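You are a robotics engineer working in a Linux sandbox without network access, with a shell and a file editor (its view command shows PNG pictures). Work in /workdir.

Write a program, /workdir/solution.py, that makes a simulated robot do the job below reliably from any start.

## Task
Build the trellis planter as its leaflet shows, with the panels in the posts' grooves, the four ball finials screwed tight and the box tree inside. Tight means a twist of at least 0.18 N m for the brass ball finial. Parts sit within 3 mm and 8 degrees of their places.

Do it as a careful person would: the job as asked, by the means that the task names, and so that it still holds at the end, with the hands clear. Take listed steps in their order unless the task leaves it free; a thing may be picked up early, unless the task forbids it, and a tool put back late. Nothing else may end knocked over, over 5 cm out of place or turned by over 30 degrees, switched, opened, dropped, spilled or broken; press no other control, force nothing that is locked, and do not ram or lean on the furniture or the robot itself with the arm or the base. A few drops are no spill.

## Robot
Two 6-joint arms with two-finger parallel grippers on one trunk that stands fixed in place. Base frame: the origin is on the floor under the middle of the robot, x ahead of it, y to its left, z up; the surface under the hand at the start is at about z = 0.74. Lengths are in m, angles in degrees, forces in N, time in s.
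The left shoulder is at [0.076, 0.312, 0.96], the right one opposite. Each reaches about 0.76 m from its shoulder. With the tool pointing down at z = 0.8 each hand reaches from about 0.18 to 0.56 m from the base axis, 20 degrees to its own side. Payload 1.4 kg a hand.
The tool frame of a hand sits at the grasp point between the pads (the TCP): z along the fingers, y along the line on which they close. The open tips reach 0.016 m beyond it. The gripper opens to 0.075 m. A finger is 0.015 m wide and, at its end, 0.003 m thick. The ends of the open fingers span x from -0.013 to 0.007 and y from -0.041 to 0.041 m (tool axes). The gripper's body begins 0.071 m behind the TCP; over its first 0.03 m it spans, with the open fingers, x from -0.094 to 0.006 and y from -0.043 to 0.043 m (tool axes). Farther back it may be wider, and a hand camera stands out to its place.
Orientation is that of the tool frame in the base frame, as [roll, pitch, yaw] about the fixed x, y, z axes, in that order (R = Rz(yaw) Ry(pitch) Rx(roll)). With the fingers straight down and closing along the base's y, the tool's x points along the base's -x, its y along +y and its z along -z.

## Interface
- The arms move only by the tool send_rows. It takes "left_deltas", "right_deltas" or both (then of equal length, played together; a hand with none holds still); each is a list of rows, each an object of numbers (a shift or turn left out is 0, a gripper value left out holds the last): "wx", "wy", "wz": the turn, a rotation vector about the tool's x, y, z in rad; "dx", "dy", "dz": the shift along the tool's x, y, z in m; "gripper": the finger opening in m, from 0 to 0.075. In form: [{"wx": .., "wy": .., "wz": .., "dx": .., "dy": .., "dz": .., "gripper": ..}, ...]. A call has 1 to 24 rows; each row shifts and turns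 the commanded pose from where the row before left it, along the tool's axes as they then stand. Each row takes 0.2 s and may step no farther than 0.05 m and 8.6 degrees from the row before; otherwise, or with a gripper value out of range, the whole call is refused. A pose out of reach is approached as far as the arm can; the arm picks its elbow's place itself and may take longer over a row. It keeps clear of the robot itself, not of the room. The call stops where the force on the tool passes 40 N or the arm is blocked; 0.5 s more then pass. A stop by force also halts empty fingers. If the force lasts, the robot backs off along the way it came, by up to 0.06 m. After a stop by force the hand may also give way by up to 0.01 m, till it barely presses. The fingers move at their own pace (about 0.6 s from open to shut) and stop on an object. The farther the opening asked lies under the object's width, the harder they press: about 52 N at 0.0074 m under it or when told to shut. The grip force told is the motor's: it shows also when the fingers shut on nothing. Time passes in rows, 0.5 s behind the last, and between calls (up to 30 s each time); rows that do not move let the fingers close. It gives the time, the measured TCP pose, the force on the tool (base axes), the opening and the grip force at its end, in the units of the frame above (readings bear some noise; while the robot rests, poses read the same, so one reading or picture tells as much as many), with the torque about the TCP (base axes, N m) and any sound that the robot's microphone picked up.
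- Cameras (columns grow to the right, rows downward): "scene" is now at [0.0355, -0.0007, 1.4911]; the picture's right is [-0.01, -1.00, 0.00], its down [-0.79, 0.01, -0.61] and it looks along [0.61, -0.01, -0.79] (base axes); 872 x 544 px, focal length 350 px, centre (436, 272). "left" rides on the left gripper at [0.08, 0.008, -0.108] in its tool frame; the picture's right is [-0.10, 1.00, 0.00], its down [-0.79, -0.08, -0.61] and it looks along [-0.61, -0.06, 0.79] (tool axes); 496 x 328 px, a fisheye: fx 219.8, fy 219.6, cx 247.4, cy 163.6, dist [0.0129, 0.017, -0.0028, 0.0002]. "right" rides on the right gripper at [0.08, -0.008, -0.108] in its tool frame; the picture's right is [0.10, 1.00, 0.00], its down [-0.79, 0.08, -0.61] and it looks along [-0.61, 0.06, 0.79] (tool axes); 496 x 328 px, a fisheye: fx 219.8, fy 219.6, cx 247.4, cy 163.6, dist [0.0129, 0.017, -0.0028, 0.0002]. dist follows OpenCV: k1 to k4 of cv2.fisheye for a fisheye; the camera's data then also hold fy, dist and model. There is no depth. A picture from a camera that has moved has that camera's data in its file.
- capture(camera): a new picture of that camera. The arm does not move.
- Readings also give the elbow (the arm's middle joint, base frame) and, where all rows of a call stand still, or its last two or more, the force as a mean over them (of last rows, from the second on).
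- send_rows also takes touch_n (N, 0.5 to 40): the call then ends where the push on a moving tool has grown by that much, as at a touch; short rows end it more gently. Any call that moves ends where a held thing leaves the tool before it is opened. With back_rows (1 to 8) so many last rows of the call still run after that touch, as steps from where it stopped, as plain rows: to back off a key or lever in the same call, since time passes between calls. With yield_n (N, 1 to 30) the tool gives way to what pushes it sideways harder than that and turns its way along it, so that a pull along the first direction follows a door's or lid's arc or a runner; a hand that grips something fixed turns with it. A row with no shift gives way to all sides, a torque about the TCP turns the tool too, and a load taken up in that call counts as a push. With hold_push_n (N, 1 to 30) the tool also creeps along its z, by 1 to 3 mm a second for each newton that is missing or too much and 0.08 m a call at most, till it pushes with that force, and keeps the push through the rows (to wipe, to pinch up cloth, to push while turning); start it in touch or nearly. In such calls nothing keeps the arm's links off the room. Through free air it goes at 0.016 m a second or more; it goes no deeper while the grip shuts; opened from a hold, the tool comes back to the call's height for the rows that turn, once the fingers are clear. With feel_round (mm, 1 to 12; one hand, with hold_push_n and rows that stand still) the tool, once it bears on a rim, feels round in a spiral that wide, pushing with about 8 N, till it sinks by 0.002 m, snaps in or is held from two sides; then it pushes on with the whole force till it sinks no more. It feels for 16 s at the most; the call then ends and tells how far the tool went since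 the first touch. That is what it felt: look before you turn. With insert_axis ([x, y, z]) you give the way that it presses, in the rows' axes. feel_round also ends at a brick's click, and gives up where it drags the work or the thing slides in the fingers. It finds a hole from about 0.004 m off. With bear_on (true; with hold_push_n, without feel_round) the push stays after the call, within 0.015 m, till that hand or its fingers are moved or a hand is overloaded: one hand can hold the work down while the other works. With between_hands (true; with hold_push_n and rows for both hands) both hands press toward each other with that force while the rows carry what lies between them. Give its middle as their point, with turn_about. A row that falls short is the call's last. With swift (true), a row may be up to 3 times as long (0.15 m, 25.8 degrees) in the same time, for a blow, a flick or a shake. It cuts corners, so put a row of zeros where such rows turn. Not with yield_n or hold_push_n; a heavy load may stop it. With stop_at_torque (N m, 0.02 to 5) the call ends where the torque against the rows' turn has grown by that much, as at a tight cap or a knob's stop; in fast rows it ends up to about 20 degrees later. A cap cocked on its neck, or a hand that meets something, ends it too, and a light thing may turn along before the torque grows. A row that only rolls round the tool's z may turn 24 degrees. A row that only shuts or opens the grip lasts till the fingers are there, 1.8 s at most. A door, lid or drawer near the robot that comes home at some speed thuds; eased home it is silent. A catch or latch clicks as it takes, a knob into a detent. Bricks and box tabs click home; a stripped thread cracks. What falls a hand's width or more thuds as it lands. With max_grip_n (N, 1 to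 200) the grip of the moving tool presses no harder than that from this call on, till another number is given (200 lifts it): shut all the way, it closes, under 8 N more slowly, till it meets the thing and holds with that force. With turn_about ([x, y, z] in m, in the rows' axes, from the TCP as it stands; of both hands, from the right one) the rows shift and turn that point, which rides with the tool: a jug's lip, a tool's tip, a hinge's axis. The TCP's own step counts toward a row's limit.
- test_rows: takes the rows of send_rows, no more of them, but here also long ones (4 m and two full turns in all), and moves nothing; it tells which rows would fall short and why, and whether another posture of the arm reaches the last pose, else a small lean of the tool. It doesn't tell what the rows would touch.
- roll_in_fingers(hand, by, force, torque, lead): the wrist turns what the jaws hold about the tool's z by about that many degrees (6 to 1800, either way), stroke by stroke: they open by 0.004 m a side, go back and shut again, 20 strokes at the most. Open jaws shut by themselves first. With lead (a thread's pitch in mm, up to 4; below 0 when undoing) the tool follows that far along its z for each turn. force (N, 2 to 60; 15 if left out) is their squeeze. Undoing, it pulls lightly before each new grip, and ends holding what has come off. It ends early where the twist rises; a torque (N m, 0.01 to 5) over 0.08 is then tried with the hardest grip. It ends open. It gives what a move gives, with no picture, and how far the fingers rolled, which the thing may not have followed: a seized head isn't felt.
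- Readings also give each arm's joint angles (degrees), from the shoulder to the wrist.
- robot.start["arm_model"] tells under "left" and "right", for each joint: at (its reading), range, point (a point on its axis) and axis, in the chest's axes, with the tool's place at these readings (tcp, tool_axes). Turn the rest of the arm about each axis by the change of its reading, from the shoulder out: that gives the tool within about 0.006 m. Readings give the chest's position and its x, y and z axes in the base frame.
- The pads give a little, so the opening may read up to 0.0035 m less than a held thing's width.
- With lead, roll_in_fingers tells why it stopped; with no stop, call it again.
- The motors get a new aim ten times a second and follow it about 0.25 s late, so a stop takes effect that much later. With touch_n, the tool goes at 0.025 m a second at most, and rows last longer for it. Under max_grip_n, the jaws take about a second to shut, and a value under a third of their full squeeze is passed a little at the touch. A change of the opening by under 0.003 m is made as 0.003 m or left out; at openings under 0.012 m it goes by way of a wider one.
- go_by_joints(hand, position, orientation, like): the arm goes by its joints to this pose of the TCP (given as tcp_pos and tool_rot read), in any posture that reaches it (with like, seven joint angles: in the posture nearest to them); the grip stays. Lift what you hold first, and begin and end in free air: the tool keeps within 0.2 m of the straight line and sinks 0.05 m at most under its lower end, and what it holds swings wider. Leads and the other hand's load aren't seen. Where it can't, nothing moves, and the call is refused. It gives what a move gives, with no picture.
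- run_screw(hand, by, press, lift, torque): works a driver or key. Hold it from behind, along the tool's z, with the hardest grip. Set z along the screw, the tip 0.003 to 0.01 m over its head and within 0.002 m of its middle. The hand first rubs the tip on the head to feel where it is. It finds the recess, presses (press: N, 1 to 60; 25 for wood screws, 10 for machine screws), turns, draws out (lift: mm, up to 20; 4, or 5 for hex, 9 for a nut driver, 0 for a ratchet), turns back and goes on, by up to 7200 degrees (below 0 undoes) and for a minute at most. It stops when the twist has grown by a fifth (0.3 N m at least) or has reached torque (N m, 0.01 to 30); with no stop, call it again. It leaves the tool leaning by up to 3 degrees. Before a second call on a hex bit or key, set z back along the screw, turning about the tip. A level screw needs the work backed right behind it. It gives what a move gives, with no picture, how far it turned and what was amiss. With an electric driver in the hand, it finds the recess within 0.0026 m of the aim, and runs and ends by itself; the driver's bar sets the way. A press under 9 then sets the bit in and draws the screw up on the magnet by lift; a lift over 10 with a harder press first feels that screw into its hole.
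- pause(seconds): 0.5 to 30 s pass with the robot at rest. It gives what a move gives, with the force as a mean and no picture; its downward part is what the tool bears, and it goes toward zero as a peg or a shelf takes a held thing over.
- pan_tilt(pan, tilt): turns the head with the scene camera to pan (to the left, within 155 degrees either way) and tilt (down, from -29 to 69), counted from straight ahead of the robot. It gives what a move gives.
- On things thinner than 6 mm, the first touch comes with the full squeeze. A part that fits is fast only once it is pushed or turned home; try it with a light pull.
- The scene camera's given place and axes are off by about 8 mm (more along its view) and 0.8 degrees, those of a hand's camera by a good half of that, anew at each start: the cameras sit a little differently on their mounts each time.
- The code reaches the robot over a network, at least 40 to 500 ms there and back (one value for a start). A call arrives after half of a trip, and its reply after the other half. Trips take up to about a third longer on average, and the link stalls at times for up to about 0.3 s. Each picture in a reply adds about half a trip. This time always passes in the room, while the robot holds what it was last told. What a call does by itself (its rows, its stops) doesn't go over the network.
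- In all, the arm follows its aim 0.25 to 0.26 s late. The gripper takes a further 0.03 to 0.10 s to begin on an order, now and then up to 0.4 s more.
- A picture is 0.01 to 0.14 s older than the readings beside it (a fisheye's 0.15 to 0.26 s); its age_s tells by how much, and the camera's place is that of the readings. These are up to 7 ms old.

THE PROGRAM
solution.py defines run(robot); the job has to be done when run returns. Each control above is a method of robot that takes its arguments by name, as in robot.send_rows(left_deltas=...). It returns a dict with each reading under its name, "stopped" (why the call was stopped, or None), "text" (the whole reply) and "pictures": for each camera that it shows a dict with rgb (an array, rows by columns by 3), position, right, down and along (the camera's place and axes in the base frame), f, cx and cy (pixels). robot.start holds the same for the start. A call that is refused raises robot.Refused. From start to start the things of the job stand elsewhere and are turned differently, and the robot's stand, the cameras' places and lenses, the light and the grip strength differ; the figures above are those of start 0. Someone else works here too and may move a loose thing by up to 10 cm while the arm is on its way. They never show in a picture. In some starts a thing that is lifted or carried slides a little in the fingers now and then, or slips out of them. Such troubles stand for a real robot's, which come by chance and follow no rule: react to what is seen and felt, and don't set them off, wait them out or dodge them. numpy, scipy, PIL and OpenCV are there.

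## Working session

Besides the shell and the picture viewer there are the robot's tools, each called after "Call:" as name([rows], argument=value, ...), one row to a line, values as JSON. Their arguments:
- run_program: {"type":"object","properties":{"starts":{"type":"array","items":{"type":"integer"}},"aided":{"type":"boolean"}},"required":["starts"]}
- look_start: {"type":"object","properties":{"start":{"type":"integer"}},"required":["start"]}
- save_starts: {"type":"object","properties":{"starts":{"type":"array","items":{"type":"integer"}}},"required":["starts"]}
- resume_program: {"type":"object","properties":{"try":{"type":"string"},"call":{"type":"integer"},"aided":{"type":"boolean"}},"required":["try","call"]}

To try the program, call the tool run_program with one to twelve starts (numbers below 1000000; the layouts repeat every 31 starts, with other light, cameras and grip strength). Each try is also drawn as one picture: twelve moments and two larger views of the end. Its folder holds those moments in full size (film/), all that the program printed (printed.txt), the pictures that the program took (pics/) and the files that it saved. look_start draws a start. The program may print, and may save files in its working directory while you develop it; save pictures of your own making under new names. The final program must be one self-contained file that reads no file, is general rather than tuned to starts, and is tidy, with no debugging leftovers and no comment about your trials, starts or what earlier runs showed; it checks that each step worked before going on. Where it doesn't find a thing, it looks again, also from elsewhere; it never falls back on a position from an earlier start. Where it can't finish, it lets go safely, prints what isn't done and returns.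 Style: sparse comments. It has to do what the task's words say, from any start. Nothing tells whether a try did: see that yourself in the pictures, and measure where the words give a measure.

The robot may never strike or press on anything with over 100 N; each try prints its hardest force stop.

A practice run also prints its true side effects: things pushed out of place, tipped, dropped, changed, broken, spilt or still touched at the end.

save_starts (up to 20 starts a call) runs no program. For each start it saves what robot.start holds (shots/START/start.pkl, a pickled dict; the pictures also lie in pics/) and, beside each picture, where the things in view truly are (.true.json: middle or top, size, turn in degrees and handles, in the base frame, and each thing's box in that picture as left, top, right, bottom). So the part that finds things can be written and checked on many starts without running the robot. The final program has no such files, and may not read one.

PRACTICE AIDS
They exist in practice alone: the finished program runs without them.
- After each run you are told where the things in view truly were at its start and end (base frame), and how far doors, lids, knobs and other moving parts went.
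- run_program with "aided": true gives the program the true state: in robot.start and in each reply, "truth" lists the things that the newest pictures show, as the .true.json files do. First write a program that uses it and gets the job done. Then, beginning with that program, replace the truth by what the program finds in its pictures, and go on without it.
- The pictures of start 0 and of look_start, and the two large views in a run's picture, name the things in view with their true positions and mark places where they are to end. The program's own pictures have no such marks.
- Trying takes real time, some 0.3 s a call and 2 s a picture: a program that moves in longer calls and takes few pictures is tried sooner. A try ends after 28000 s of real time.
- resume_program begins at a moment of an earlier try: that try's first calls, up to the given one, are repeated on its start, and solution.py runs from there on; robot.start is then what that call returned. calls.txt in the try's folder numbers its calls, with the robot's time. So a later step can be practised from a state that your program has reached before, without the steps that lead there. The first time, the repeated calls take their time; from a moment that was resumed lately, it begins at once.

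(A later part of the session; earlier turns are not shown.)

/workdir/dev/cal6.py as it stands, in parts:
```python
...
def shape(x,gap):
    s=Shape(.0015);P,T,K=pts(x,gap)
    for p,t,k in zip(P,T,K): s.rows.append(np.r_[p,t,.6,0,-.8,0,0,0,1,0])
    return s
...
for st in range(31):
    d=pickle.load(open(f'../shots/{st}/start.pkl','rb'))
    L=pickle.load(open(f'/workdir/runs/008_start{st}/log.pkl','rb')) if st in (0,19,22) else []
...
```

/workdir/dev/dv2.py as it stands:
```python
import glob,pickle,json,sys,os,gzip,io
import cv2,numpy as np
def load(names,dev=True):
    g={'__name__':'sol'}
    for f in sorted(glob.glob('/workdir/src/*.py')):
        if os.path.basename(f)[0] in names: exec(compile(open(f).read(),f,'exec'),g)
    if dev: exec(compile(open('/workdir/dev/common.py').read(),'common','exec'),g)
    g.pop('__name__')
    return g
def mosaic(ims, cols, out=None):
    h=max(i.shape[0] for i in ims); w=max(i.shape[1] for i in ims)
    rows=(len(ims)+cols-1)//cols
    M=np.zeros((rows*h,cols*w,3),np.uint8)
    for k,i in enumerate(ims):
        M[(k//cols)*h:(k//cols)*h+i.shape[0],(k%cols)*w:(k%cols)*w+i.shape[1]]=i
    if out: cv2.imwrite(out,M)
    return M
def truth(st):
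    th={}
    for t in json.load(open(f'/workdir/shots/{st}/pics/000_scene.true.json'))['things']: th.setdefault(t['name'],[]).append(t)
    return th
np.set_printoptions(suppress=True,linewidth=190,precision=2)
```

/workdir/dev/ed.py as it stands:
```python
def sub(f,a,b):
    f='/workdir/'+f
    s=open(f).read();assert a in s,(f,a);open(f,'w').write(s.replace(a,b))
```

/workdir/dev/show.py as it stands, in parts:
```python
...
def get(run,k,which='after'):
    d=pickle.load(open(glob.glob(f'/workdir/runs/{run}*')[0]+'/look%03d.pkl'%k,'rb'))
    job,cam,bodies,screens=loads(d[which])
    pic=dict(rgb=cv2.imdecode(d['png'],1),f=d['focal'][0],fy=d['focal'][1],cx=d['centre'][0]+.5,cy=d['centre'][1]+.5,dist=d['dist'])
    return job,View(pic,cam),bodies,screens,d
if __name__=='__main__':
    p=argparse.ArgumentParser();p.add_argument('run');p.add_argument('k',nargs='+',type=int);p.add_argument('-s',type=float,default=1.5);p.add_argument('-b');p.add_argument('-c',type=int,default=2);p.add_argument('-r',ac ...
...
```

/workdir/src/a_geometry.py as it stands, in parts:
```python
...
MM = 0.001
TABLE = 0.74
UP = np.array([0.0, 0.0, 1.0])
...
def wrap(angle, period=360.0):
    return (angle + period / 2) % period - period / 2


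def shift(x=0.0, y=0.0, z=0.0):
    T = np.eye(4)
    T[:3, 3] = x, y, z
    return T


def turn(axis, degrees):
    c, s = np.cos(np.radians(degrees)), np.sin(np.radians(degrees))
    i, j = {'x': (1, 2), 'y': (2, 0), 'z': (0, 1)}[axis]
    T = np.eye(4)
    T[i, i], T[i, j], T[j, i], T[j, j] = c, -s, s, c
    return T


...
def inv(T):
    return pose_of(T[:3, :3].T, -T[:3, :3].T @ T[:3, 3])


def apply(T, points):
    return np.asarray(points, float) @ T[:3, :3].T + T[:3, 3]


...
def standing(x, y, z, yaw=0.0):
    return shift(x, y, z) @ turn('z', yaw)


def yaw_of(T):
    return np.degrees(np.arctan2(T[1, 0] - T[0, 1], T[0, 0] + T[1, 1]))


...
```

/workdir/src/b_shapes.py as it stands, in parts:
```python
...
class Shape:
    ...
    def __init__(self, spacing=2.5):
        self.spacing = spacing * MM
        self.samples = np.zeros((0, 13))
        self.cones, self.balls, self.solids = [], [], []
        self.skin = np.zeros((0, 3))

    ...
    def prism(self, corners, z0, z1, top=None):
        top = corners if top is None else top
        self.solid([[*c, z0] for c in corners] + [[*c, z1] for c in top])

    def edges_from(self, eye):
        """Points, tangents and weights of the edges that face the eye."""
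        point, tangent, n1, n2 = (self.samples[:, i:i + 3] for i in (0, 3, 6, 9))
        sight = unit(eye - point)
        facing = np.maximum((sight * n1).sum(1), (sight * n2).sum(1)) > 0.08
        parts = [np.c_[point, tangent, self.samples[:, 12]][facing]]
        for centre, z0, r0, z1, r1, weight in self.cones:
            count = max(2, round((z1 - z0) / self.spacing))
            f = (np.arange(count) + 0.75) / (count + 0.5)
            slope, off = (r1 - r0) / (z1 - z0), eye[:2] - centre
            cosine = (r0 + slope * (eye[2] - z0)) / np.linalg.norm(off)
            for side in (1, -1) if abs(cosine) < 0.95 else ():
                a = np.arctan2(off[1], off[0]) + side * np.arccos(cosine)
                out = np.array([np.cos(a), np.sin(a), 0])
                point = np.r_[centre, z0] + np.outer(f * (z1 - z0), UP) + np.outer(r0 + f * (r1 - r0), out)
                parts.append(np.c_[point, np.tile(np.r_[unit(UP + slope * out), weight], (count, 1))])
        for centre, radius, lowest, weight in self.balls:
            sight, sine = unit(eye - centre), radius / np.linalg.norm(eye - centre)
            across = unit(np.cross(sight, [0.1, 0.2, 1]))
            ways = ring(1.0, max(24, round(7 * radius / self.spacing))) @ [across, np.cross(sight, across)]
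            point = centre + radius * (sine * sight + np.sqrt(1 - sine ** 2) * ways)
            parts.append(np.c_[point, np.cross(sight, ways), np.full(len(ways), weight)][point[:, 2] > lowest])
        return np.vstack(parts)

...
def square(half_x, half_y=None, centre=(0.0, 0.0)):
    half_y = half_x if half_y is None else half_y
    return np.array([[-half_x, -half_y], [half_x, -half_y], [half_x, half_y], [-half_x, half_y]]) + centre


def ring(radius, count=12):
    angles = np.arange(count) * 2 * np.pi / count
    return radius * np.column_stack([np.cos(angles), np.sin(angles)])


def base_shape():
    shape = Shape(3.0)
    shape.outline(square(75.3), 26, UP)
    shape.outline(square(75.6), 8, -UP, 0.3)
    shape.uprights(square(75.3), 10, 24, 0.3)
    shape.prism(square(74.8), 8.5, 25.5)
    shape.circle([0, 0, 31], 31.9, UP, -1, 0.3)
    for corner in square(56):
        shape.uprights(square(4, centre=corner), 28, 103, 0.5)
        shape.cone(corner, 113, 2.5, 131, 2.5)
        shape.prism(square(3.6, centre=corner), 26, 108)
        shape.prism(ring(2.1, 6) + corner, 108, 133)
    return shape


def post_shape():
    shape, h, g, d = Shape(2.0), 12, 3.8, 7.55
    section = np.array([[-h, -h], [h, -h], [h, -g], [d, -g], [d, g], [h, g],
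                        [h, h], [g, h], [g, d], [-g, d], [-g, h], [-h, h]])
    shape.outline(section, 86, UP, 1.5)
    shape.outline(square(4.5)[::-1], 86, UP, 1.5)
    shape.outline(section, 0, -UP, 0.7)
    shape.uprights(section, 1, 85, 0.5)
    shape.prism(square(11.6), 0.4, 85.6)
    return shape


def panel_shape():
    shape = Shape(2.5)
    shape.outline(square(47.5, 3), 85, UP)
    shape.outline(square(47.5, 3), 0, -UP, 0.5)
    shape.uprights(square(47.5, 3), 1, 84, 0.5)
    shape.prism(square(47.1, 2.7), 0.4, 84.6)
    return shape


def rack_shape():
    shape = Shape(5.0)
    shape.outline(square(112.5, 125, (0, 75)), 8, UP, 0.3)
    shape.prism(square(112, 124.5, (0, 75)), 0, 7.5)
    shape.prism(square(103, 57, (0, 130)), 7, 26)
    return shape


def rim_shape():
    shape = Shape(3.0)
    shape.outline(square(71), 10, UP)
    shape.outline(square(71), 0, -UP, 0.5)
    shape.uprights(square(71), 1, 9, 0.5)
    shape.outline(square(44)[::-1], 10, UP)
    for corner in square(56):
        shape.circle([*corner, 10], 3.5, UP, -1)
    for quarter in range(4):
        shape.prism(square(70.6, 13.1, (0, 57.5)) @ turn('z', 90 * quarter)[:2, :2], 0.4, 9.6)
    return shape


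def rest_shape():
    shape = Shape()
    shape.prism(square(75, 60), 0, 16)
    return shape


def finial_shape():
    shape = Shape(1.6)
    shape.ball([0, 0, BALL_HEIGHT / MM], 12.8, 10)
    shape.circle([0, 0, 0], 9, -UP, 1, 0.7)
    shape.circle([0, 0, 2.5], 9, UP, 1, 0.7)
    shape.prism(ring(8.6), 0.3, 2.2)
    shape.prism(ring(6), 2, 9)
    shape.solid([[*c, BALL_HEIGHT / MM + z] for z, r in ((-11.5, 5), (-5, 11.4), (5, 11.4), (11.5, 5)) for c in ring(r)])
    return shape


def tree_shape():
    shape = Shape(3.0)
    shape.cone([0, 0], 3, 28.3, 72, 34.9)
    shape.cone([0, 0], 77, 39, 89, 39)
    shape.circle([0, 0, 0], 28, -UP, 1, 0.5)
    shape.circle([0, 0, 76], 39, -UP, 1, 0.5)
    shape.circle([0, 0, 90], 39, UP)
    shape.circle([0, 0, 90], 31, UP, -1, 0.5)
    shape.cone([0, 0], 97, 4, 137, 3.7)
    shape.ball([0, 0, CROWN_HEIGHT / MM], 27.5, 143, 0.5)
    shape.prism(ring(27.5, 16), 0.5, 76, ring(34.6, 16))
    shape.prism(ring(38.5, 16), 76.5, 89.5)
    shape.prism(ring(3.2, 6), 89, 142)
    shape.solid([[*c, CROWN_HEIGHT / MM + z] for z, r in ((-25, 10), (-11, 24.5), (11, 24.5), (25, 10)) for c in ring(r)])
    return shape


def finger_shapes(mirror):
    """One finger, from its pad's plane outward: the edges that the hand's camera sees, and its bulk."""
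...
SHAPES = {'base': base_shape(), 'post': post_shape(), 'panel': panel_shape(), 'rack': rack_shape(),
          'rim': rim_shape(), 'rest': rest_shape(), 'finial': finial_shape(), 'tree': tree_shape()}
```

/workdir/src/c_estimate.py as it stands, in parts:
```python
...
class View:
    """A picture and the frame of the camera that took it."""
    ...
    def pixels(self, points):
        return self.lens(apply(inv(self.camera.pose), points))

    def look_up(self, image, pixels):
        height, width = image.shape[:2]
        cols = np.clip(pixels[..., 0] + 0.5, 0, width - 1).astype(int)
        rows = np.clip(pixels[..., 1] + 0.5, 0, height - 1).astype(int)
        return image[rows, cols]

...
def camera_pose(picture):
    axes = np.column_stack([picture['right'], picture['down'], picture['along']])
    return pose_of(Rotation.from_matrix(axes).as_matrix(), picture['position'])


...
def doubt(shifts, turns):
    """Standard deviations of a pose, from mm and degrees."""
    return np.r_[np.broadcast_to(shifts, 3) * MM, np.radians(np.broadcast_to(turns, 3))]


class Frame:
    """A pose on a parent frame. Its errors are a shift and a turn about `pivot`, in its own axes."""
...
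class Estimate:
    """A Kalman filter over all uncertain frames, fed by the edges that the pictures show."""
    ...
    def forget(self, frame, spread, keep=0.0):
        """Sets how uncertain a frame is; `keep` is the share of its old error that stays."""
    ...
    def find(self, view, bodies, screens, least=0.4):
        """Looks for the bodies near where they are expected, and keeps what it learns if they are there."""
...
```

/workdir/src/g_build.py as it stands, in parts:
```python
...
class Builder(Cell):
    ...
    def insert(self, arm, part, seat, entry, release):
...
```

View /workdir/v/a.png

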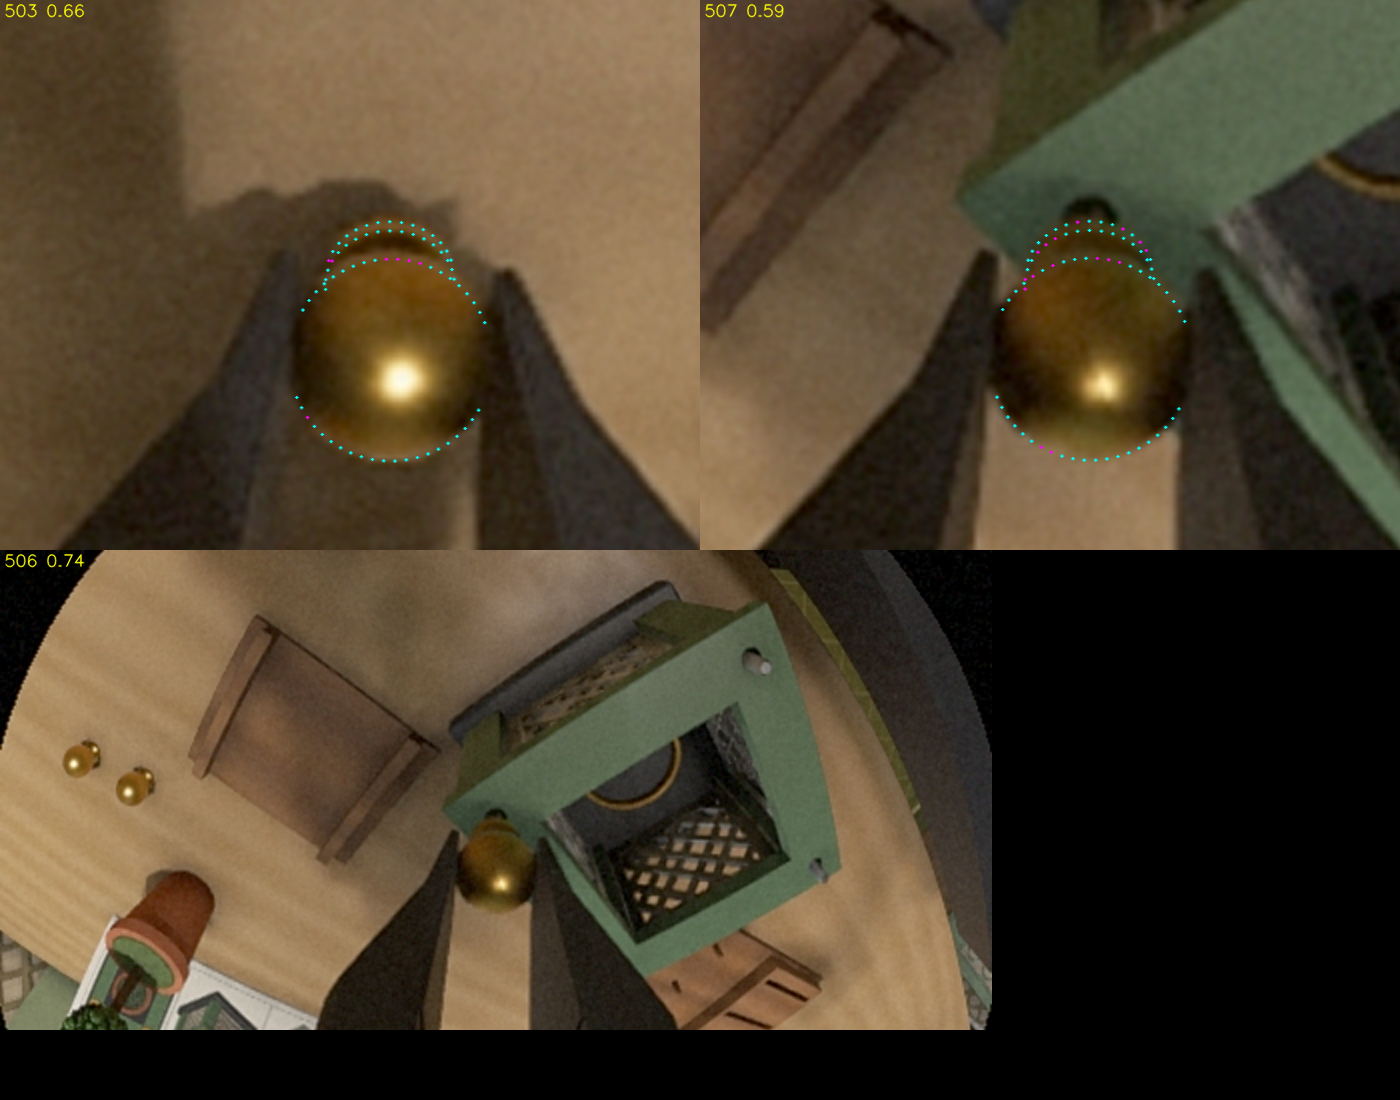

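Call:
resume_program(try="015_start19", call=270, aided=true)

```text
start 19: the program ran to its end; ended at 747 s after 36 calls; force stops 0; side effects: none; picture: runs/017_start19/film.png
truly, at the start (base frame, m): slate base middle [0.51, -0.007, 0.807], turned -92.0 degrees; grooved corner post middle [0.379, 0.192, 0.791], turned -83.0 degrees; trellis panel middle [0.364, 0.321, 0.792], turned -83.0 degrees; grooved corner post middle [0.437, 0.199, 0.791], turned 7.0 degrees; trellis panel middle [0.422, 0.328, 0.792], turned -83.0 degrees; grooved corner post middle [0.494, 0.205, 0.791], turned 97.0 degrees; trellis panel middle [0.48, 0.335, 0.792], turned -83.0 degrees; grooved corner post middle [0.552, 0.212, 0.791], turned -173.0 degrees; trellis panel middle [0.537, 0.341, 0.792], turned -83.0 degrees; square top rim middle [0.424, -0.192, 0.762], turned -97.0 degrees; potted box tree middle [0.616, -0.243, 0.838], turned -77.0 degrees; brass ball finial middle [0.291, -0.273, 0.756], turned -100.0 degrees; brass ball finial middle [0.522, -0.369, 0.756], turned -76.0 degrees; brass ball finial middle [0.399, -0.337, 0.756], turned -57.0 degrees; brass ball finial middle [0.517, -0.308, 0.756], turned -94.0 degrees; panel rack middle [0.457, 0.277, 0.753], turned -83.0 degrees
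truly, at the end (base frame, m): slate base middle [0.302, -0.023, 0.807], turned -107.0 degrees; grooved corner post middle [0.265, 0.047, 0.809], turned -107.0 degrees; trellis panel middle [0.247, -0.007, 0.808], turned -107.0 degrees; grooved corner post middle [0.232, -0.06, 0.809], turned -17.0 degrees; trellis panel middle [0.319, 0.03, 0.808], turned -17.0 degrees; grooved corner post middle [0.339, -0.093, 0.809], turned 72.0 degrees; grooved corner post middle [0.372, 0.014, 0.809], turned 161.0 degrees; trellis panel middle [0.355, -0.04, 0.808], turned -107.0 degrees; square top rim middle [0.301, -0.023, 0.857], turned -107.0 degrees; potted box tree middle [0.616, -0.243, 0.838], turned -77.0 degrees; brass ball finial middle [0.291, -0.273, 0.756], turned -100.0 degrees; brass ball finial middle [0.522, -0.369, 0.756], turned -76.0 degrees; brass ball finial middle [0.339, -0.093, 0.879], turned -140.0 degrees; brass ball finial middle [0.517, -0.308, 0.756], turned -94.0 degrees; rim rest middle [0.424, -0.192, 0.748], turned -97.0 degrees; glass drip pan middle [0.433, 0.555, 0.75], turned -90.0 degrees
503 call 279 finial 0.72 moved [0.1 0.  0.5] [0.  0.1 0. ] (0.1s)
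in hand [0.1 0.0 0.5 | 0.0 0.1 0.0] expected [0.0 0.2 -0.6 | 0.1 -0.1 0.0] 0.0254
   look 504 call 283 base+panel+post+rim 0.80 moved [-0.4  1.1  1.1] [ 0.1  0.3 -0.2] (0.7s)
   look 505 call 283 finial 0.67 moved [-0.  -0.  -0.1] [-0.  -0.1 -0. ] (0.0s)
   look 506 call 285 base+panel+post+rim 0.78 moved [-0.3 -0.   0.4] [0.  0.1 0. ] (0.4s)
   look 507 call 285 finial 0.62 moved [-0. -0.  0.] [-0.  -0.1  0. ] (0.0s)
hover [0.7 -0.2 2.8 | -0.1 -0.2 0.1] ([0.339, -0.093, 0.891], -21.0, 0) [ 1.5   0.4  -1.2  -0.04 -0.01  0.  ]
down -0.002 [-0.3 -1.2 -4.3 | -0.4 0.1 0.0] [-0.5  -0.5  -1.9   0.06  0.01  0.03]
down -0.004 [-0.1 -0.9 -4.6 | -0.3 0.2 -0.0] [ 0.9   1.   -0.8   0.04  0.03 -0.01]
down -0.006 [-0.1 -0.9 -5.4 | -0.2 0.1 -0.0] [ 0.7  -0.4   0.6   0.    0.07  0.  ]
down -0.008 [-0.2 -0.9 -5.7 | -0.2 0.1 -0.0] [-1.3   0.6   1.6   0.02  0.03 -0.01]
   look 508 call 291 base+panel+post+rim 0.78 moved [ 0.5 -0.6 -1. ] [-0.  -0.1  0.1] (0.4s)
   look 509 call 291 finial 0.67 moved [-0. -0.  0.] [ 0. -0.  0.] (0.0s)
[0.3 -0.8 -4.8 | -0.1 0.0 -0.1] ([0.339, -0.093, 0.884], -21.0, 0)
   !! 293 roll_in_fingers None ['fingers rolled: 180.0', 'strokes: 3']
rolled [4.6 6.1 -4.1 | 0.4 -0.9 4.0] ([0.339, -0.093, 0.884], 165.0, 0) [-1.4  -1.4  -1.    0.03 -0.01  0.02]
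   !! 295 roll_in_fingers None ['fingers rolled: 180.0', 'strokes: 3']
rolled [2.9 6.2 -5.7 | -0.1 -0.9 8.3] ([0.339, -0.093, 0.883], -10.0, 0) [-2.3  -1.8  -0.6  -0.03 -0.05  0.02]
   !! 297 roll_in_fingers None ['fingers rolled: 180.0', 'strokes: 3']
rolled [3.4 7.6 -6.0 | -0.0 -1.1 12.4] ([0.339, -0.093, 0.883], 176.0, 0) [-1.2  -1.2   0.4  -0.05 -0.02  0.02]
   !! 299 roll_in_fingers None ['fingers rolled: 720.0', 'strokes: 6']
rolled [3.2 0.7 -21.4 | -0.6 -0.4 -45.3] ([0.339, -0.093, 0.881], -157.0, 0) [ 2.1   1.1   3.2   0.04 -0.02  0.07]
   !! 301 roll_in_fingers None ['fingers rolled: 720.0', 'strokes: 5']
rolled [-1.2 1.4 -21.1 | -0.5 0.1 -27.2] ([0.339, -0.093, 0.879], -140.0, 0) [ 1.1   0.8   0.5  -0.05 -0.01  0.  ]
   look 510 call 306 base+finial+panel+post+rim 0.76 moved [-0.6 -0.1 -0.6] [-0.1  0.1 -0.2] (0.7s)
== end call 306
left errors [-0.869  0.371  0.046  0.885 -1.142 -0.932] friction [0.447 1.458 0.975 0.738 0.742 0.727] sag [ 0.07  -0.008 -0.218 -0.05   0.008 -0.035]
right errors [ 0.249  0.157 -0.064 -0.241  0.312  0.711] friction [0.388 1.362 0.93  0.767 0.682 0.599] sag [-0.017 -0.294 -0.07  -0.051  0.026 -0.02 ]
```

```bash
cd /workdir && cat > solution.py <<'E'
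import numpy as np
def run(robot):
    def t():
        return [(x['centre'],x['yaw'],x['tilt']) for x in robot.capture(camera='right')['truth'] if ('finial' in x['name'] and x['centre'][2]>.8) or 'base' in x['name']]
    def show(r):
        print([l for l in r['text'].split('\n') if not l.startswith(('left','chest','head','right_elbow'))],t())
    for k in range(3):
        r=robot.roll_in_fingers(hand='right',by=720,force=20,torque=.25,lead=1.0);show(r)
        if k==0: print([k for k in r])
    r=robot.roll_in_fingers(hand='right',by=120,force=20,torque=.4,lead=1.0);show(r)
E
sed -n '290,303p' runs/017_start19/calls.txt
```

```text
290 572.1 s send_rows
291 572.3 s capture
292 573.0 s capture
293 590.6 s roll_in_fingers
294 590.8 s capture
295 610.6 s roll_in_fingers
296 610.8 s capture
297 630.4 s roll_in_fingers
298 630.6 s capture
299 687.6 s roll_in_fingers
300 687.8 s capture
301 742.5 s roll_in_fingers
302 742.6 s capture
303 743.8 s send_rows
```

Call:
resume_program(try="017_start19", call=301, aided=true)

```text
start 19: the program ran to its end; ended at 881 s after 8 calls; force stops 0; side effects: none; picture: runs/018_start19/film.png
truly, at the start (base frame, m): slate base middle [0.51, -0.007, 0.807], turned -92.0 degrees; grooved corner post middle [0.379, 0.192, 0.791], turned -83.0 degrees; trellis panel middle [0.364, 0.321, 0.792], turned -83.0 degrees; grooved corner post middle [0.437, 0.199, 0.791], turned 7.0 degrees; trellis panel middle [0.422, 0.328, 0.792], turned -83.0 degrees; grooved corner post middle [0.494, 0.205, 0.791], turned 97.0 degrees; trellis panel middle [0.48, 0.335, 0.792], turned -83.0 degrees; grooved corner post middle [0.552, 0.212, 0.791], turned -173.0 degrees; trellis panel middle [0.537, 0.341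, 0.792], turned -83.0 degrees; square top rim middle [0.424, -0.192, 0.762], turned -97.0 degrees; potted box tree middle [0.616, -0.243, 0.838], turned -77.0 degrees; brass ball finial middle [0.291, -0.273, 0.756], turned -100.0 degrees; brass ball finial middle [0.522, -0.369, 0.756], turned -76.0 degrees; brass ball finial middle [0.399, -0.337, 0.756], turned -57.0 degrees; brass ball finial middle [0.517, -0.308, 0.756], turned -94.0 degrees; panel rack middle [0.457, 0.277, 0.753], turned -83.0 degrees
truly, at the end (base frame, m): slate base middle [0.302, -0.024, 0.807], turned -108.0 degrees; grooved corner post middle [0.266, 0.047, 0.809], turned -108.0 degrees; trellis panel middle [0.248, -0.007, 0.808], turned -108.0 degrees; grooved corner post middle [0.232, -0.06, 0.809], turned -18.0 degrees; trellis panel middle [0.319, 0.029, 0.808], turned -17.0 degrees; grooved corner post middle [0.338, -0.094, 0.809], turned 72.0 degrees; trellis panel middle [0.286, -0.077, 0.808], turned -18.0 degrees; grooved corner post middle [0.372, 0.012, 0.809], turned 160.0 degrees; trellis panel middle [0.354, -0.041, 0.808], turned -107.0 degrees; square top rim middle [0.302, -0.025, 0.857], turned -108.0 degrees; potted box tree middle [0.616, -0.243, 0.838], turned -77.0 degrees; brass ball finial middle [0.291, -0.273, 0.756], turned -100.0 degrees; brass ball finial middle [0.522, -0.369, 0.756], turned -76.0 degrees; brass ball finial middle [0.339, -0.094, 0.878], turned -54.0 degrees; brass ball finial middle [0.517, -0.308, 0.756], turned -94.0 degrees; rim rest middle [0.424, -0.192, 0.748], turned -97.0 degrees
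['time: 787.1', 'right_tcp_pos: [0.3392, -0.0951, 0.8813]', 'right_tool_rot: [179.2, -0.8, 171.1]', 'right_force: [-1.1, -0.4, -0.4]', 'right_mean force: [-1.08, -0.45, -0.48]', 'right_moment: [0.03, -0.01, -0.04]', 'right_finger_gap: 0.0381', 'right_finger_force: 0.1', 'right_joint angles: [31.1, 26.6, 0.0, 94.4, 59.1, 88.9, 39.9]', 'fingers rolled: 282.0', 'strokes: 5', 'stopped: the twist at the wrist rose to the torque asked for'] [([0.302, -0.023, 0.807], -107.0, 0), ([0.339, -0.094, 0.878], -42.0, 0)]
['stopped', 'text', 'time', 'left_tcp_pos', 'left_tool_rot', 'left_force', 'left_mean force', 'left_moment', 'left_finger_gap', 'left_finger_force', 'left_joint angles', 'left_elbow', 'right_tcp_pos', 'right_tool_rot', 'right_force', 'right_mean force', 'right_moment', 'right_finger_gap', 'right_finger_force', 'right_joint angles', 'right_elbow', 'chest position', 'chest axes', 'head pan, tilt', 'fingers rolled', 'strokes', 'truth', 'pictures']
['time: 800.4', 'right_tcp_pos: [0.3404, -0.0953, 0.8812]', 'right_tool_rot: [179.6, -0.6, 165.4]', 'right_force: [-1.1, -0.1, -0.1]', 'right_mean force: [-0.68, -0.43, -0.63]', 'right_moment: [-0.02, 0.0, -0.01]', 'right_finger_gap: 0.0394', 'right_finger_force: 0.1', 'right_joint angles: [30.7, 26.2, 0.0, 95.1, 58.9, 89.3, 45.3]', 'fingers rolled: 1.0', 'strokes: 2', 'stopped: the twist at the wrist rose to the torque asked for'] [([0.302, -0.024, 0.807], -107.0, 0), ([0.339, -0.094, 0.878], -42.0, 0)]
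['time: 815.1', 'right_tcp_pos: [0.3374, -0.0942, 0.8807]', 'right_tool_rot: [-179.8, -0.6, 134.4]', 'right_force: [-1.1, 0.5, -0.3]', 'right_mean force: [-1.0, -0.44, -0.46]', 'right_moment: [0.01, -0.03, -0.02]', 'right_finger_gap: 0.0403', 'right_finger_force: 0.1', 'right_joint angles: [29.2, 21.8, 0.0, 101.6, 57.0, 89.5, 74.8]', 'fingers rolled: 24.0', 'strokes: 2', 'stopped: the twist at the wrist rose to the torque asked for'] [([0.302, -0.024, 0.807], -107.0, 0), ([0.339, -0.094, 0.878], -42.0, 0)]
['time: 880.8', 'right_tcp_pos: [0.3447, -0.0947, 0.8837]', 'right_tool_rot: [-179.6, 0.2, -171.7]', 'right_force: [0.1, -0.1, 0.1]', 'right_mean force: [-0.45, -0.18, -0.31]', 'right_moment: [0.0, -0.01, -0.02]', 'right_finger_gap: 0.0747', 'right_finger_force: 0.0', 'right_joint angles: [33.0, 28.8, 0.0, 90.3, 60.8, 90.5, 24.7]', 'fingers rolled: 81.0', 'strokes: 4', 'stopped: the twist at the wrist rose to the torque asked for'] [([0.302, -0.024, 0.807], -108.0, 0), ([0.339, -0.094, 0.878], -54.0, 0)]
```

```bash
cd /workdir && cat > dev/colours.py <<'E'
from show import *
def scene_truth(st):
    S=pickle.load(open(f'shots/{st}/start.pkl','rb'));pic=S['pictures']['scene'];th=truth(st)
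    est=Estimate();cam=est.forget(Frame(None,camera_pose(pic)),doubt((6,6,10),.7));v=View(pic,cam)
    P=lambda t,z=TABLE,dy=0:standing(*t['centre'][:2],z,t['yaw']+dy)
    T={}
    add=lambda k,p:T.setdefault(k,[]).append(Frame(None,p,SHAPES[k]))
    for t in th.get('slate base',[]): add('base',P(t))
    for t in th.get('square top rim',[]): add('rim',P(t,.757))
    for t in th.get('grooved corner post',[]): add('post',P(t,.748))
    for t in th.get('trellis panel',[]): add('panel',P(t,.7497))
    for t in th.get('brass ball finial',[]): add('finial',P(t))
    for t in th.get('potted box tree',[]): add('tree',P(t))
    p=th.get('trellis panel',[])
    if len(p)==4: add('rack',P(dict(centre=np.mean([t['centre'] for t in p],0),yaw=p[0]['yaw']),dy=90)@shift(y=-.13))
    return v,est,T
if __name__=='__main__':
    R={};tiles=[]
    for st in range(31):
        v,est,T=scene_truth(st);al=sum(T.values(),[])
        a=est.find(v,T.get('base',[])+T.get('rim',[])+T.get('post',[]),al,.2)
        g=np.array([[x,y,TABLE] for x in np.arange(.22,.7,.01) for y in np.arange(-.3,.3,.01)])
        img=cv2.GaussianBlur(v.rgb,(0,0),.8)
        wood=np.median(v.look_up(img,v.pixels(g)),0)
        def col(k,pts,name=None):
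            for b in T.get(k,[]):
                c=np.log((v.look_up(img,v.pixels(apply(b.pose,np.array(pts)*MM)))+4)/(wood+4))
                c=np.median(c,0);R.setdefault(name or k,[]).append([c[0]-c[1],c[2]-c[1],c[1]])
        col('base',[[*p,26] for p in square(45)]+[[0,0,26]]);col('rim',[[*p,10] for p in ring(57,4)])
        col('post',[[0,0,z] for z in (30,45,60)]);col('panel',[[x,0,z] for x in (-30,0,30) for z in(40,60,80)])
        col('rack',[[x,y,8] for x in(-87,-29,29,87) for y in (-35,50)]);col('finial',[[*p,19] for p in ring(7,6)])
        col('tree',[[*p,30] for p in ring(10,4)],'pot');col('tree',[[*p,167] for p in ring(14,6)],'crown')
        c=np.log((v.look_up(img,v.pixels(np.array([[.15,y,TABLE] for y in(-.1,0,.1)])))+4)/(wood+4)).mean(0);R.setdefault('floor',[]).append([c[0]-c[1],c[2]-c[1],c[1]])
        R.setdefault('wood',[]).append(wood)
        print(st,'%.2f'%a,end='; ')
        for b in T.get('finial',[])[:2]:
            u=np.int32(v.pixels(b.at+.018*UP));tiles.append(cv2.resize(v.rgb[u[1]-12:u[1]+12,u[0]-12:u[0]+12,::-1].astype(np.uint8),None,fx=3,fy=3,interpolation=cv2.INTER_CUBIC))
    print()
    for k,c in R.items(): print(k,len(c),*np.percentile(c,[5,50,95],axis=0).T)
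    mosaic(tiles,15,'v/a.png')
E
python dev/colours.py
```

```text
0 0.90; 1 0.79; 2 0.85; 3 0.94; 4 0.77; 5 0.83; 6 0.91; 7 0.92; 8 0.74; 9 0.74; 10 0.93; 11 0.95; 12 0.89; 13 0.93; 14 0.94; 15 0.71; 16 0.80; 17 0.86; 18 0.65; 19 0.81; 20 0.69; 21 0.78; 22 0.90; 23 0.74; 24 0.84; 25 0.79; 26 0.92; 27 0.89; 28 0.95; 29 0.95; 30 0.88; 
base 31 [-0.3  -0.26 -0.22] [0.32 0.38 0.41] [-0.57 -0.39 -0.22]
rim 31 [-0.5  -0.47 -0.21] [-0.01  0.04  0.27] [-1.02 -0.08  0.38]
post 124 [-0.48 -0.35 -0.19] [-0.31 -0.18  0.21] [-1.14 -0.59  0.01]
panel 124 [-0.21 -0.13 -0.05] [0.09 0.22 0.3 ] [-0.22  0.29  0.65]
rack 31 [0.05 0.13 0.16] [-0.13 -0.05  0.06] [-0.35 -0.1   0.09]
finial 124 [-0.2   0.18  0.26] [-1.23 -0.98  0.24] [-1.1  -0.33  0.02]
pot 31 [-0.22  0.32  0.51] [-0.31 -0.14  0.28] [-1.6  -0.87 -0.58]
crown 31 [-0.64 -0.27 -0.1 ] [-0.35  0.04  0.35] [-1.44 -0.28  0.2 ]
floor 31 [-0.24 -0.21 -0.18] [0.22 0.32 0.38] [-0.83 -0.65 -0.44]
wood 31 [ 87.   104.57 139.21] [ 61.91  79.93 107.38] [41.41 53.13 69.92]
```

View /workdir/v/a.png

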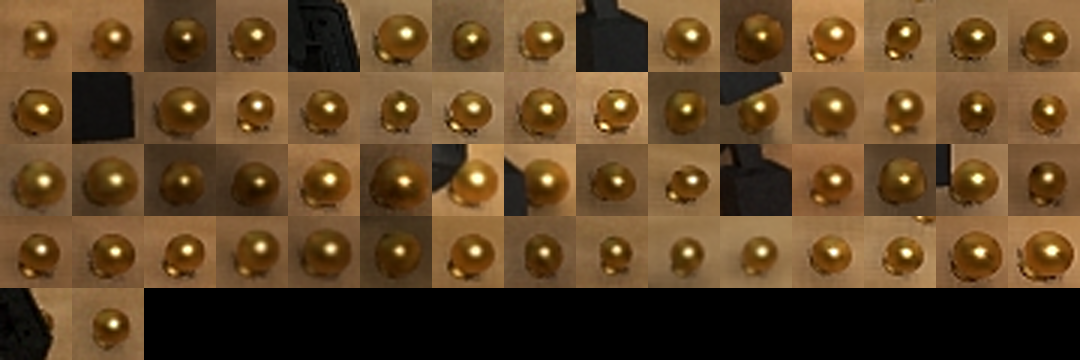

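```bash
cd /workdir && python - <<'E'
import sys;sys.path.insert(0,'dev')
from ed import sub
f='src/b_shapes.py'
sub(f,"self.cones, self.balls, self.solids = [], [], []","self.cones, self.balls, self.solids, self.paints = [], [], [], []")
sub(f,'''    def edges_from(self, eye):''','''    def paint(self, tint, spots, z, weight=1.0):
        """Spots at which a picture shows this colour, or, with a weight below 0, does not."""
        self.paints.append((tint, np.array([[*spot, h] for spot in spots for h in np.ravel(z)]) * MM, weight))

    def edges_from(self, eye):''')
sub(f,'''def base_shape():''','''def border(half):
    return np.vstack([square(half), square(half, half / 3), square(half / 3, half)])


def base_shape():''')
sub(f,'''        shape.prism(ring(2.1, 6) + corner, 108, 133)
''','''        shape.prism(ring(2.1, 6) + corner, 108, 133)
    shape.paint('slate', np.vstack([border(67), square(12)]), 26)
    shape.paint('slate', border(90), 20, -1.0)
''')
sub(f,'''    shape.prism(square(11.6), 0.4, 85.6)
''','''    shape.prism(square(11.6), 0.4, 85.6)
    shape.paint('green', square(5), (15, 70), 0.4)
''')
sub(f,'''    shape.prism(square(47.1, 2.7), 0.4, 84.6)
''','''    shape.prism(square(47.1, 2.7), 0.4, 84.6)
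    shape.paint('white', [(-35, 0), (0, 0), (35, 0)], (50, 78), 0.3)
''')
sub(f,'''    shape.prism(square(103, 57, (0, 130)), 7, 26)
''','''    shape.prism(square(103, 57, (0, 130)), 7, 26)
    shape.paint('board', border(1) * [102, 115] + [0, 75], 8, 0.6)
    shape.paint('board', border(1) * [125, 138] + [0, 75], 0, -0.6)
''')
sub(f,'''[:2, :2], 0.4, 9.6)
''','''[:2, :2], 0.4, 9.6)
    shape.paint('green', np.vstack([border(64), border(51)]), 10)
    shape.paint('green', np.vstack([border(84), square(28)]), 10, -1.0)
''')
sub(f,"shape.prism(square(75, 60), 0, 16)","shape.prism(square(75), 0, 16)")
sub(f,'''(11.5, 5)) for c in ring(r)])
''','''(11.5, 5)) for c in ring(r)])
    shape.paint('brass', ring(8, 8), 19.5)
    shape.paint('brass', ring(23, 10), 19.5, -2.0)
''')
sub(f,'''(25, 10)) for c in ring(r)])
''','''(25, 10)) for c in ring(r)])
    shape.paint('clay', np.vstack([ring(20, 8)]), (5, 30))
    shape.paint('clay', ring(50, 10), 10, -0.5)
    shape.paint('green', ring(17, 6), (90, 167), 0.6)
''')
E
cat > src/e_survey.py <<'E'


# ---------------------------------------------------------------- finding things by colour

# Mean and spread of each colour against the table's wood: logs of red/green, blue/green and green.
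TINTS = {'wood': ((0.0, 0.0, 0.0), (0.09, 0.12, 0.8)),
         'slate': ((-0.26, 0.38, -0.4), (0.09, 0.12, 0.4)),
         'green': ((-0.46, -0.08, -0.3), (0.16, 0.25, 1.0)),
         'white': ((-0.13, 0.22, 0.35), (0.1, 0.13, 0.4)),
         'board': ((0.14, -0.06, -0.2), (0.06, 0.12, 0.6)),
         'brass': ((0.18, -1.0, -0.3), (0.22, 0.35, 0.9)),
         'clay': ((0.42, -0.15, -0.7), (0.16, 0.22, 0.8))}


def table_grid(xs, ys, step):
    xs, ys = np.arange(*xs, step), np.arange(*ys, step)
    return np.stack(np.meshgrid(xs, ys, [TABLE], indexing='ij'), -1).reshape(-1, 3)


class Overview(View):
    """A picture from the head, sorted into colours."""

    def __init__(self, picture, camera):
        super().__init__(picture, camera)
        image = cv2.GaussianBlur(self.rgb, (0, 0), 0.8) + 4
        wood = np.median(self.look_up(image, self.pixels(table_grid((0.22, 0.7), (-0.3, 0.3), 0.01))), axis=0)
        red, green, blue = np.moveaxis(np.log(image / wood), 2, 0)
        colour = np.stack([red - green, blue - green, green], -1)
        self.tints = {name: np.exp(-0.5 * (((colour - mean) / spread) ** 2).sum(2)) * self.usable
                      for name, (mean, spread) in TINTS.items()}

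    def near_edge(self):
        """The x at which the table begins in front of the robot."""
        grid = table_grid((0.1, 0.4), (-0.1, 0.1), 0.002)
        wood = self.look_up(self.tints['wood'], self.pixels(grid))
        xs = np.unique(grid[:, 0])
        return xs[np.cumsum(wood.reshape(len(xs), -1).mean(1) - 0.3).argmin()]

    def places(self, bodies, attitudes, grid, count):
        """The best (score, pose) pairs for the first body, with the others fixed to it."""
        paints = [(tint, apply(inv(bodies[0].pose) @ body.pose, spots), weight)
                  for body in bodies for tint, spots, weight in body.shape.paints]
        scores = np.zeros((len(attitudes), len(grid)))
        for score, attitude in zip(scores, attitudes):
            for tint, spots, weight in paints:
                pixels = self.pixels(grid[:, None] + apply(attitude, spots))
                score += weight * self.look_up(self.tints[tint], pixels).mean(1)
        best, found = scores.max(0) / sum(max(weight, 0) for _, _, weight in paints), []
        for _ in range(count):
            i = best.argmax()
            found.append((best[i], shift(*grid[i]) @ attitudes[scores[:, i].argmax()]))
            best[np.linalg.norm(grid - grid[i], axis=1) < 0.022] = -np.inf
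        return found
E
cat > dev/t_survey.py <<'E'
from colours import *
import time
for st in range(31):
    v,est,T=scene_truth(st);S=pickle.load(open(f'shots/{st}/start.pkl','rb'));t0=time.time()
    o=Overview(S['pictures']['scene'],v.camera);G=table_grid((.2,.74),(-.56,.56),.01)
    out='%2d edge %.3f'%(st,o.near_edge())
    for name,bodies,att,g,n in (('base',T['base'],[turn('z',a) for a in range(0,90,6)],G,2),('rim',T['rim'],[standing(0,0,.017,a) for a in range(0,90,6)],G,2),
        ('rack',T['rack']+T['post']+T['panel'],[turn('z',a) for a in range(0,360,6)],G,2),('tree',T['tree'],[np.eye(4)],table_grid((.2,.74),(-.56,.56),.005),2),('finial',T['finial'][:1],[np.eye(4)],table_grid((.2,.74),(-.56,.56),.003),6)):
        r=o.places(bodies,att,g,n);out+=' | '+name
        for s,p in r[:(1 if n==2 else 6)]:
            b=min(T[name],key=lambda b:np.linalg.norm(b.at-p[:3,3]));d=np.linalg.norm(b.at-p[:3,3])*1000
            out+=' %.2f:%.0f'%(s,d)+('/%.0f'%wrap(yaw_of(b.pose)-yaw_of(p),360 if name=='rack' else 90) if len(att)>1 else '')
    print(out,'%.1fs'%(time.time()-t0))
E
python dev/t_survey.py
```

```text
 0 edge 0.188 | base 0.70:10/1 | rim 0.78:7/3 | rack 0.64:1/2 | tree 0.51:8 | finial 0.60:8 0.58:7 0.54:13 0.49:9 0.16:28 0.11:29 1.8s
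 1 edge 0.190 | base 0.79:16/4 | rim 0.33:16/-2 | rack 0.57:20/-1 | tree 0.19:469 | finial 0.70:13 0.67:18 0.67:12 0.60:16 0.32:23 0.30:25 1.9s
 2 edge 0.192 | base 0.86:9/-2 | rim 0.71:9/-4 | rack 0.55:8/1 | tree 0.41:23 | finial 0.72:11 0.66:8 0.63:12 0.17:18 0.13:17 0.06:711 1.9s
 3 edge 0.188 | base 0.69:20/1 | rim 0.70:22/3 | rack 0.58:10/-1 | tree 0.63:13 | finial 0.65:21 0.59:19 0.59:13 0.59:17 0.21:44 0.20:41 1.9s
 4 edge 0.184 | base 0.85:17/0 | rim 0.33:257/17 | rack 0.62:16/0 | tree 0.35:10 | finial 0.70:9 0.69:14 0.48:16 0.32:32 0.09:548 0.06:228 1.8s
 5 edge 0.192 | base 0.73:4/3 | rim 0.54:5/4 | rack 0.66:7/-1 | tree 0.23:295 | finial 0.78:12 0.68:12 0.63:13 0.58:2 0.30:13 0.19:12 1.8s
 6 edge 0.196 | base 0.75:25/0 | rim 0.76:20/2 | rack 0.56:23/-3 | tree 0.26:312 | finial 0.71:12 0.61:27 0.61:20 0.55:19 0.30:6 0.16:13 1.8s
 7 edge 0.190 | base 0.79:5/2 | rim 0.80:3/-2 | rack 0.50:8/1 | tree 0.59:9 | finial 0.73:1 0.63:9 0.62:3 0.60:4 0.25:20 0.19:16 1.8s
 8 edge 0.198 | base 0.82:6/-2 | rim 0.25:498/-5 | rack 0.56:6/0 | tree 0.20:534 | finial 0.72:11 0.67:9 0.60:7 0.32:23 0.20:22 0.10:14 1.9s
 9 edge 0.186 | base 0.81:35/0 | rim 0.75:31/1 | rack 0.30:28/-2 | tree 0.59:27 | finial 0.72:29 0.69:34 0.67:31 0.64:35 0.21:32 0.10:46 1.7s
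10 edge 0.168 | base 0.82:27/2 | rim 0.77:21/3 | rack 0.59:12/0 | tree 0.63:23 | finial 0.70:23 0.68:25 0.66:28 0.64:29 0.10:37 0.07:41 1.8s
11 edge 0.194 | base 0.76:2/0 | rim 0.75:6/-1 | rack 0.70:9/-3 | tree 0.64:5 | finial 0.69:2 0.66:4 0.65:8 0.65:6 0.26:15 0.20:21 1.8s
12 edge 0.204 | base 0.80:25/3 | rim 0.70:28/-1 | rack 0.71:9/0 | tree 0.26:249 | finial 0.66:26 0.65:22 0.59:21 0.10:25 0.08:28 0.05:688 1.8s
13 edge 0.208 | base 0.88:9/0 | rim 0.75:12/2 | rack 0.59:13/-1 | tree 0.57:16 | finial 0.68:8 0.66:12 0.66:18 0.64:19 0.28:8 0.28:10 1.8s
14 edge 0.184 | base 0.85:21/1 | rim 0.57:27/-4 | rack 0.57:13/2 | tree 0.69:33 | finial 0.67:25 0.66:28 0.65:20 0.65:31 0.13:37 0.11:51 1.7s
15 edge 0.192 | base 0.64:16/-3 | rim 0.28:516/33 | rack 0.64:15/-4 | tree 0.20:524 | finial 0.73:12 0.72:9 0.71:9 0.65:9 0.27:17 0.17:15 1.8s
16 edge 0.192 | base 0.81:14/0 | rim 0.40:16/3 | rack 0.58:7/-1 | tree 0.20:518 | finial 0.71:13 0.67:13 0.65:21 0.49:14 0.17:30 0.12:30 1.8s
17 edge 0.176 | base 0.63:17/-2 | rim 0.81:15/0 | rack 0.52:4/-3 | tree 0.24:269 | finial 0.63:16 0.61:17 0.59:19 0.50:18 0.25:29 0.12:576 1.9s
18 edge 0.186 | base 0.64:18/-44 | rim 0.24:508/11 | rack 0.49:18/1 | tree 0.20:514 | finial 0.63:3 0.61:8 0.61:4 0.18:22 0.07:273 0.06:621 1.8s
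19 edge 0.182 | base 0.81:13/-2 | rim 0.77:9/-1 | rack 0.39:536/25 | tree 0.54:9 | finial 0.70:18 0.64:12 0.62:17 0.61:13 0.23:11 0.12:35 1.7s
20 edge 0.176 | base 0.56:7/-9 | rim 0.60:4/0 | rack 0.33:9/-2 | tree 0.24:273 | finial 0.66:9 0.45:8 0.12:223 0.12:661 0.11:511 0.10:640 1.6s
21 edge 0.196 | base 0.36:26/3 | rim 0.53:13/1 | rack 0.35:20/-2 | tree 0.22:262 | finial 0.65:7 0.63:11 0.61:7 0.11:610 0.08:635 0.07:577 1.6s
22 edge 0.188 | base 0.65:9/-3 | rim 0.77:9/-1 | rack 0.59:4/0 | tree 0.43:8 | finial 0.63:5 0.63:6 0.60:2 0.53:5 0.06:179 0.05:30 1.6s
23 edge 0.190 | base 0.73:6/-7 | rim 0.32:11/3 | rack 0.57:5/-3 | tree 0.20:292 | finial 0.75:11 0.70:11 0.67:12 0.67:6 0.20:26 0.16:641 1.8s
24 edge 0.188 | base 0.81:13/0 | rim 0.79:9/1 | rack 0.51:19/-2 | tree 0.50:21 | finial 0.71:8 0.69:12 0.69:9 0.65:12 0.22:17 0.12:17 1.7s
25 edge 0.172 | base 0.81:13/-3 | rim 0.51:9/-5 | rack 0.62:14/-3 | tree 0.23:240 | finial 0.77:14 0.74:14 0.73:10 0.61:17 0.34:13 0.24:15 1.7s
26 edge 0.182 | base 0.66:1/-4 | rim 0.76:9/-1 | rack 0.53:6/0 | tree 0.51:6 | finial 0.77:1 0.66:2 0.65:4 0.62:8 0.14:22 0.07:181 1.7s
27 edge 0.182 | base 0.58:40/0 | rim 0.76:21/1 | rack 0.56:13/0 | tree 0.25:373 | finial 0.64:23 0.61:28 0.59:28 0.53:28 0.10:622 0.09:565 1.7s
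28 edge 0.210 | base 0.78:12/0 | rim 0.65:18/-1 | rack 0.58:25/0 | tree 0.72:20 | finial 0.66:16 0.65:17 0.61:17 0.60:15 0.17:23 0.13:25 1.8s
29 edge 0.200 | base 0.84:22/-1 | rim 0.71:12/3 | rack 0.54:27/0 | tree 0.53:25 | finial 0.73:14 0.67:16 0.66:20 0.64:27 0.43:4 0.17:7 1.6s
30 edge 0.176 | base 0.74:8/4 | rim 0.67:15/0 | rack 0.61:11/1 | tree 0.24:301 | finial 0.69:14 0.27:26 0.17:18 0.11:405 0.10:463 0.10:16 1.6s
```

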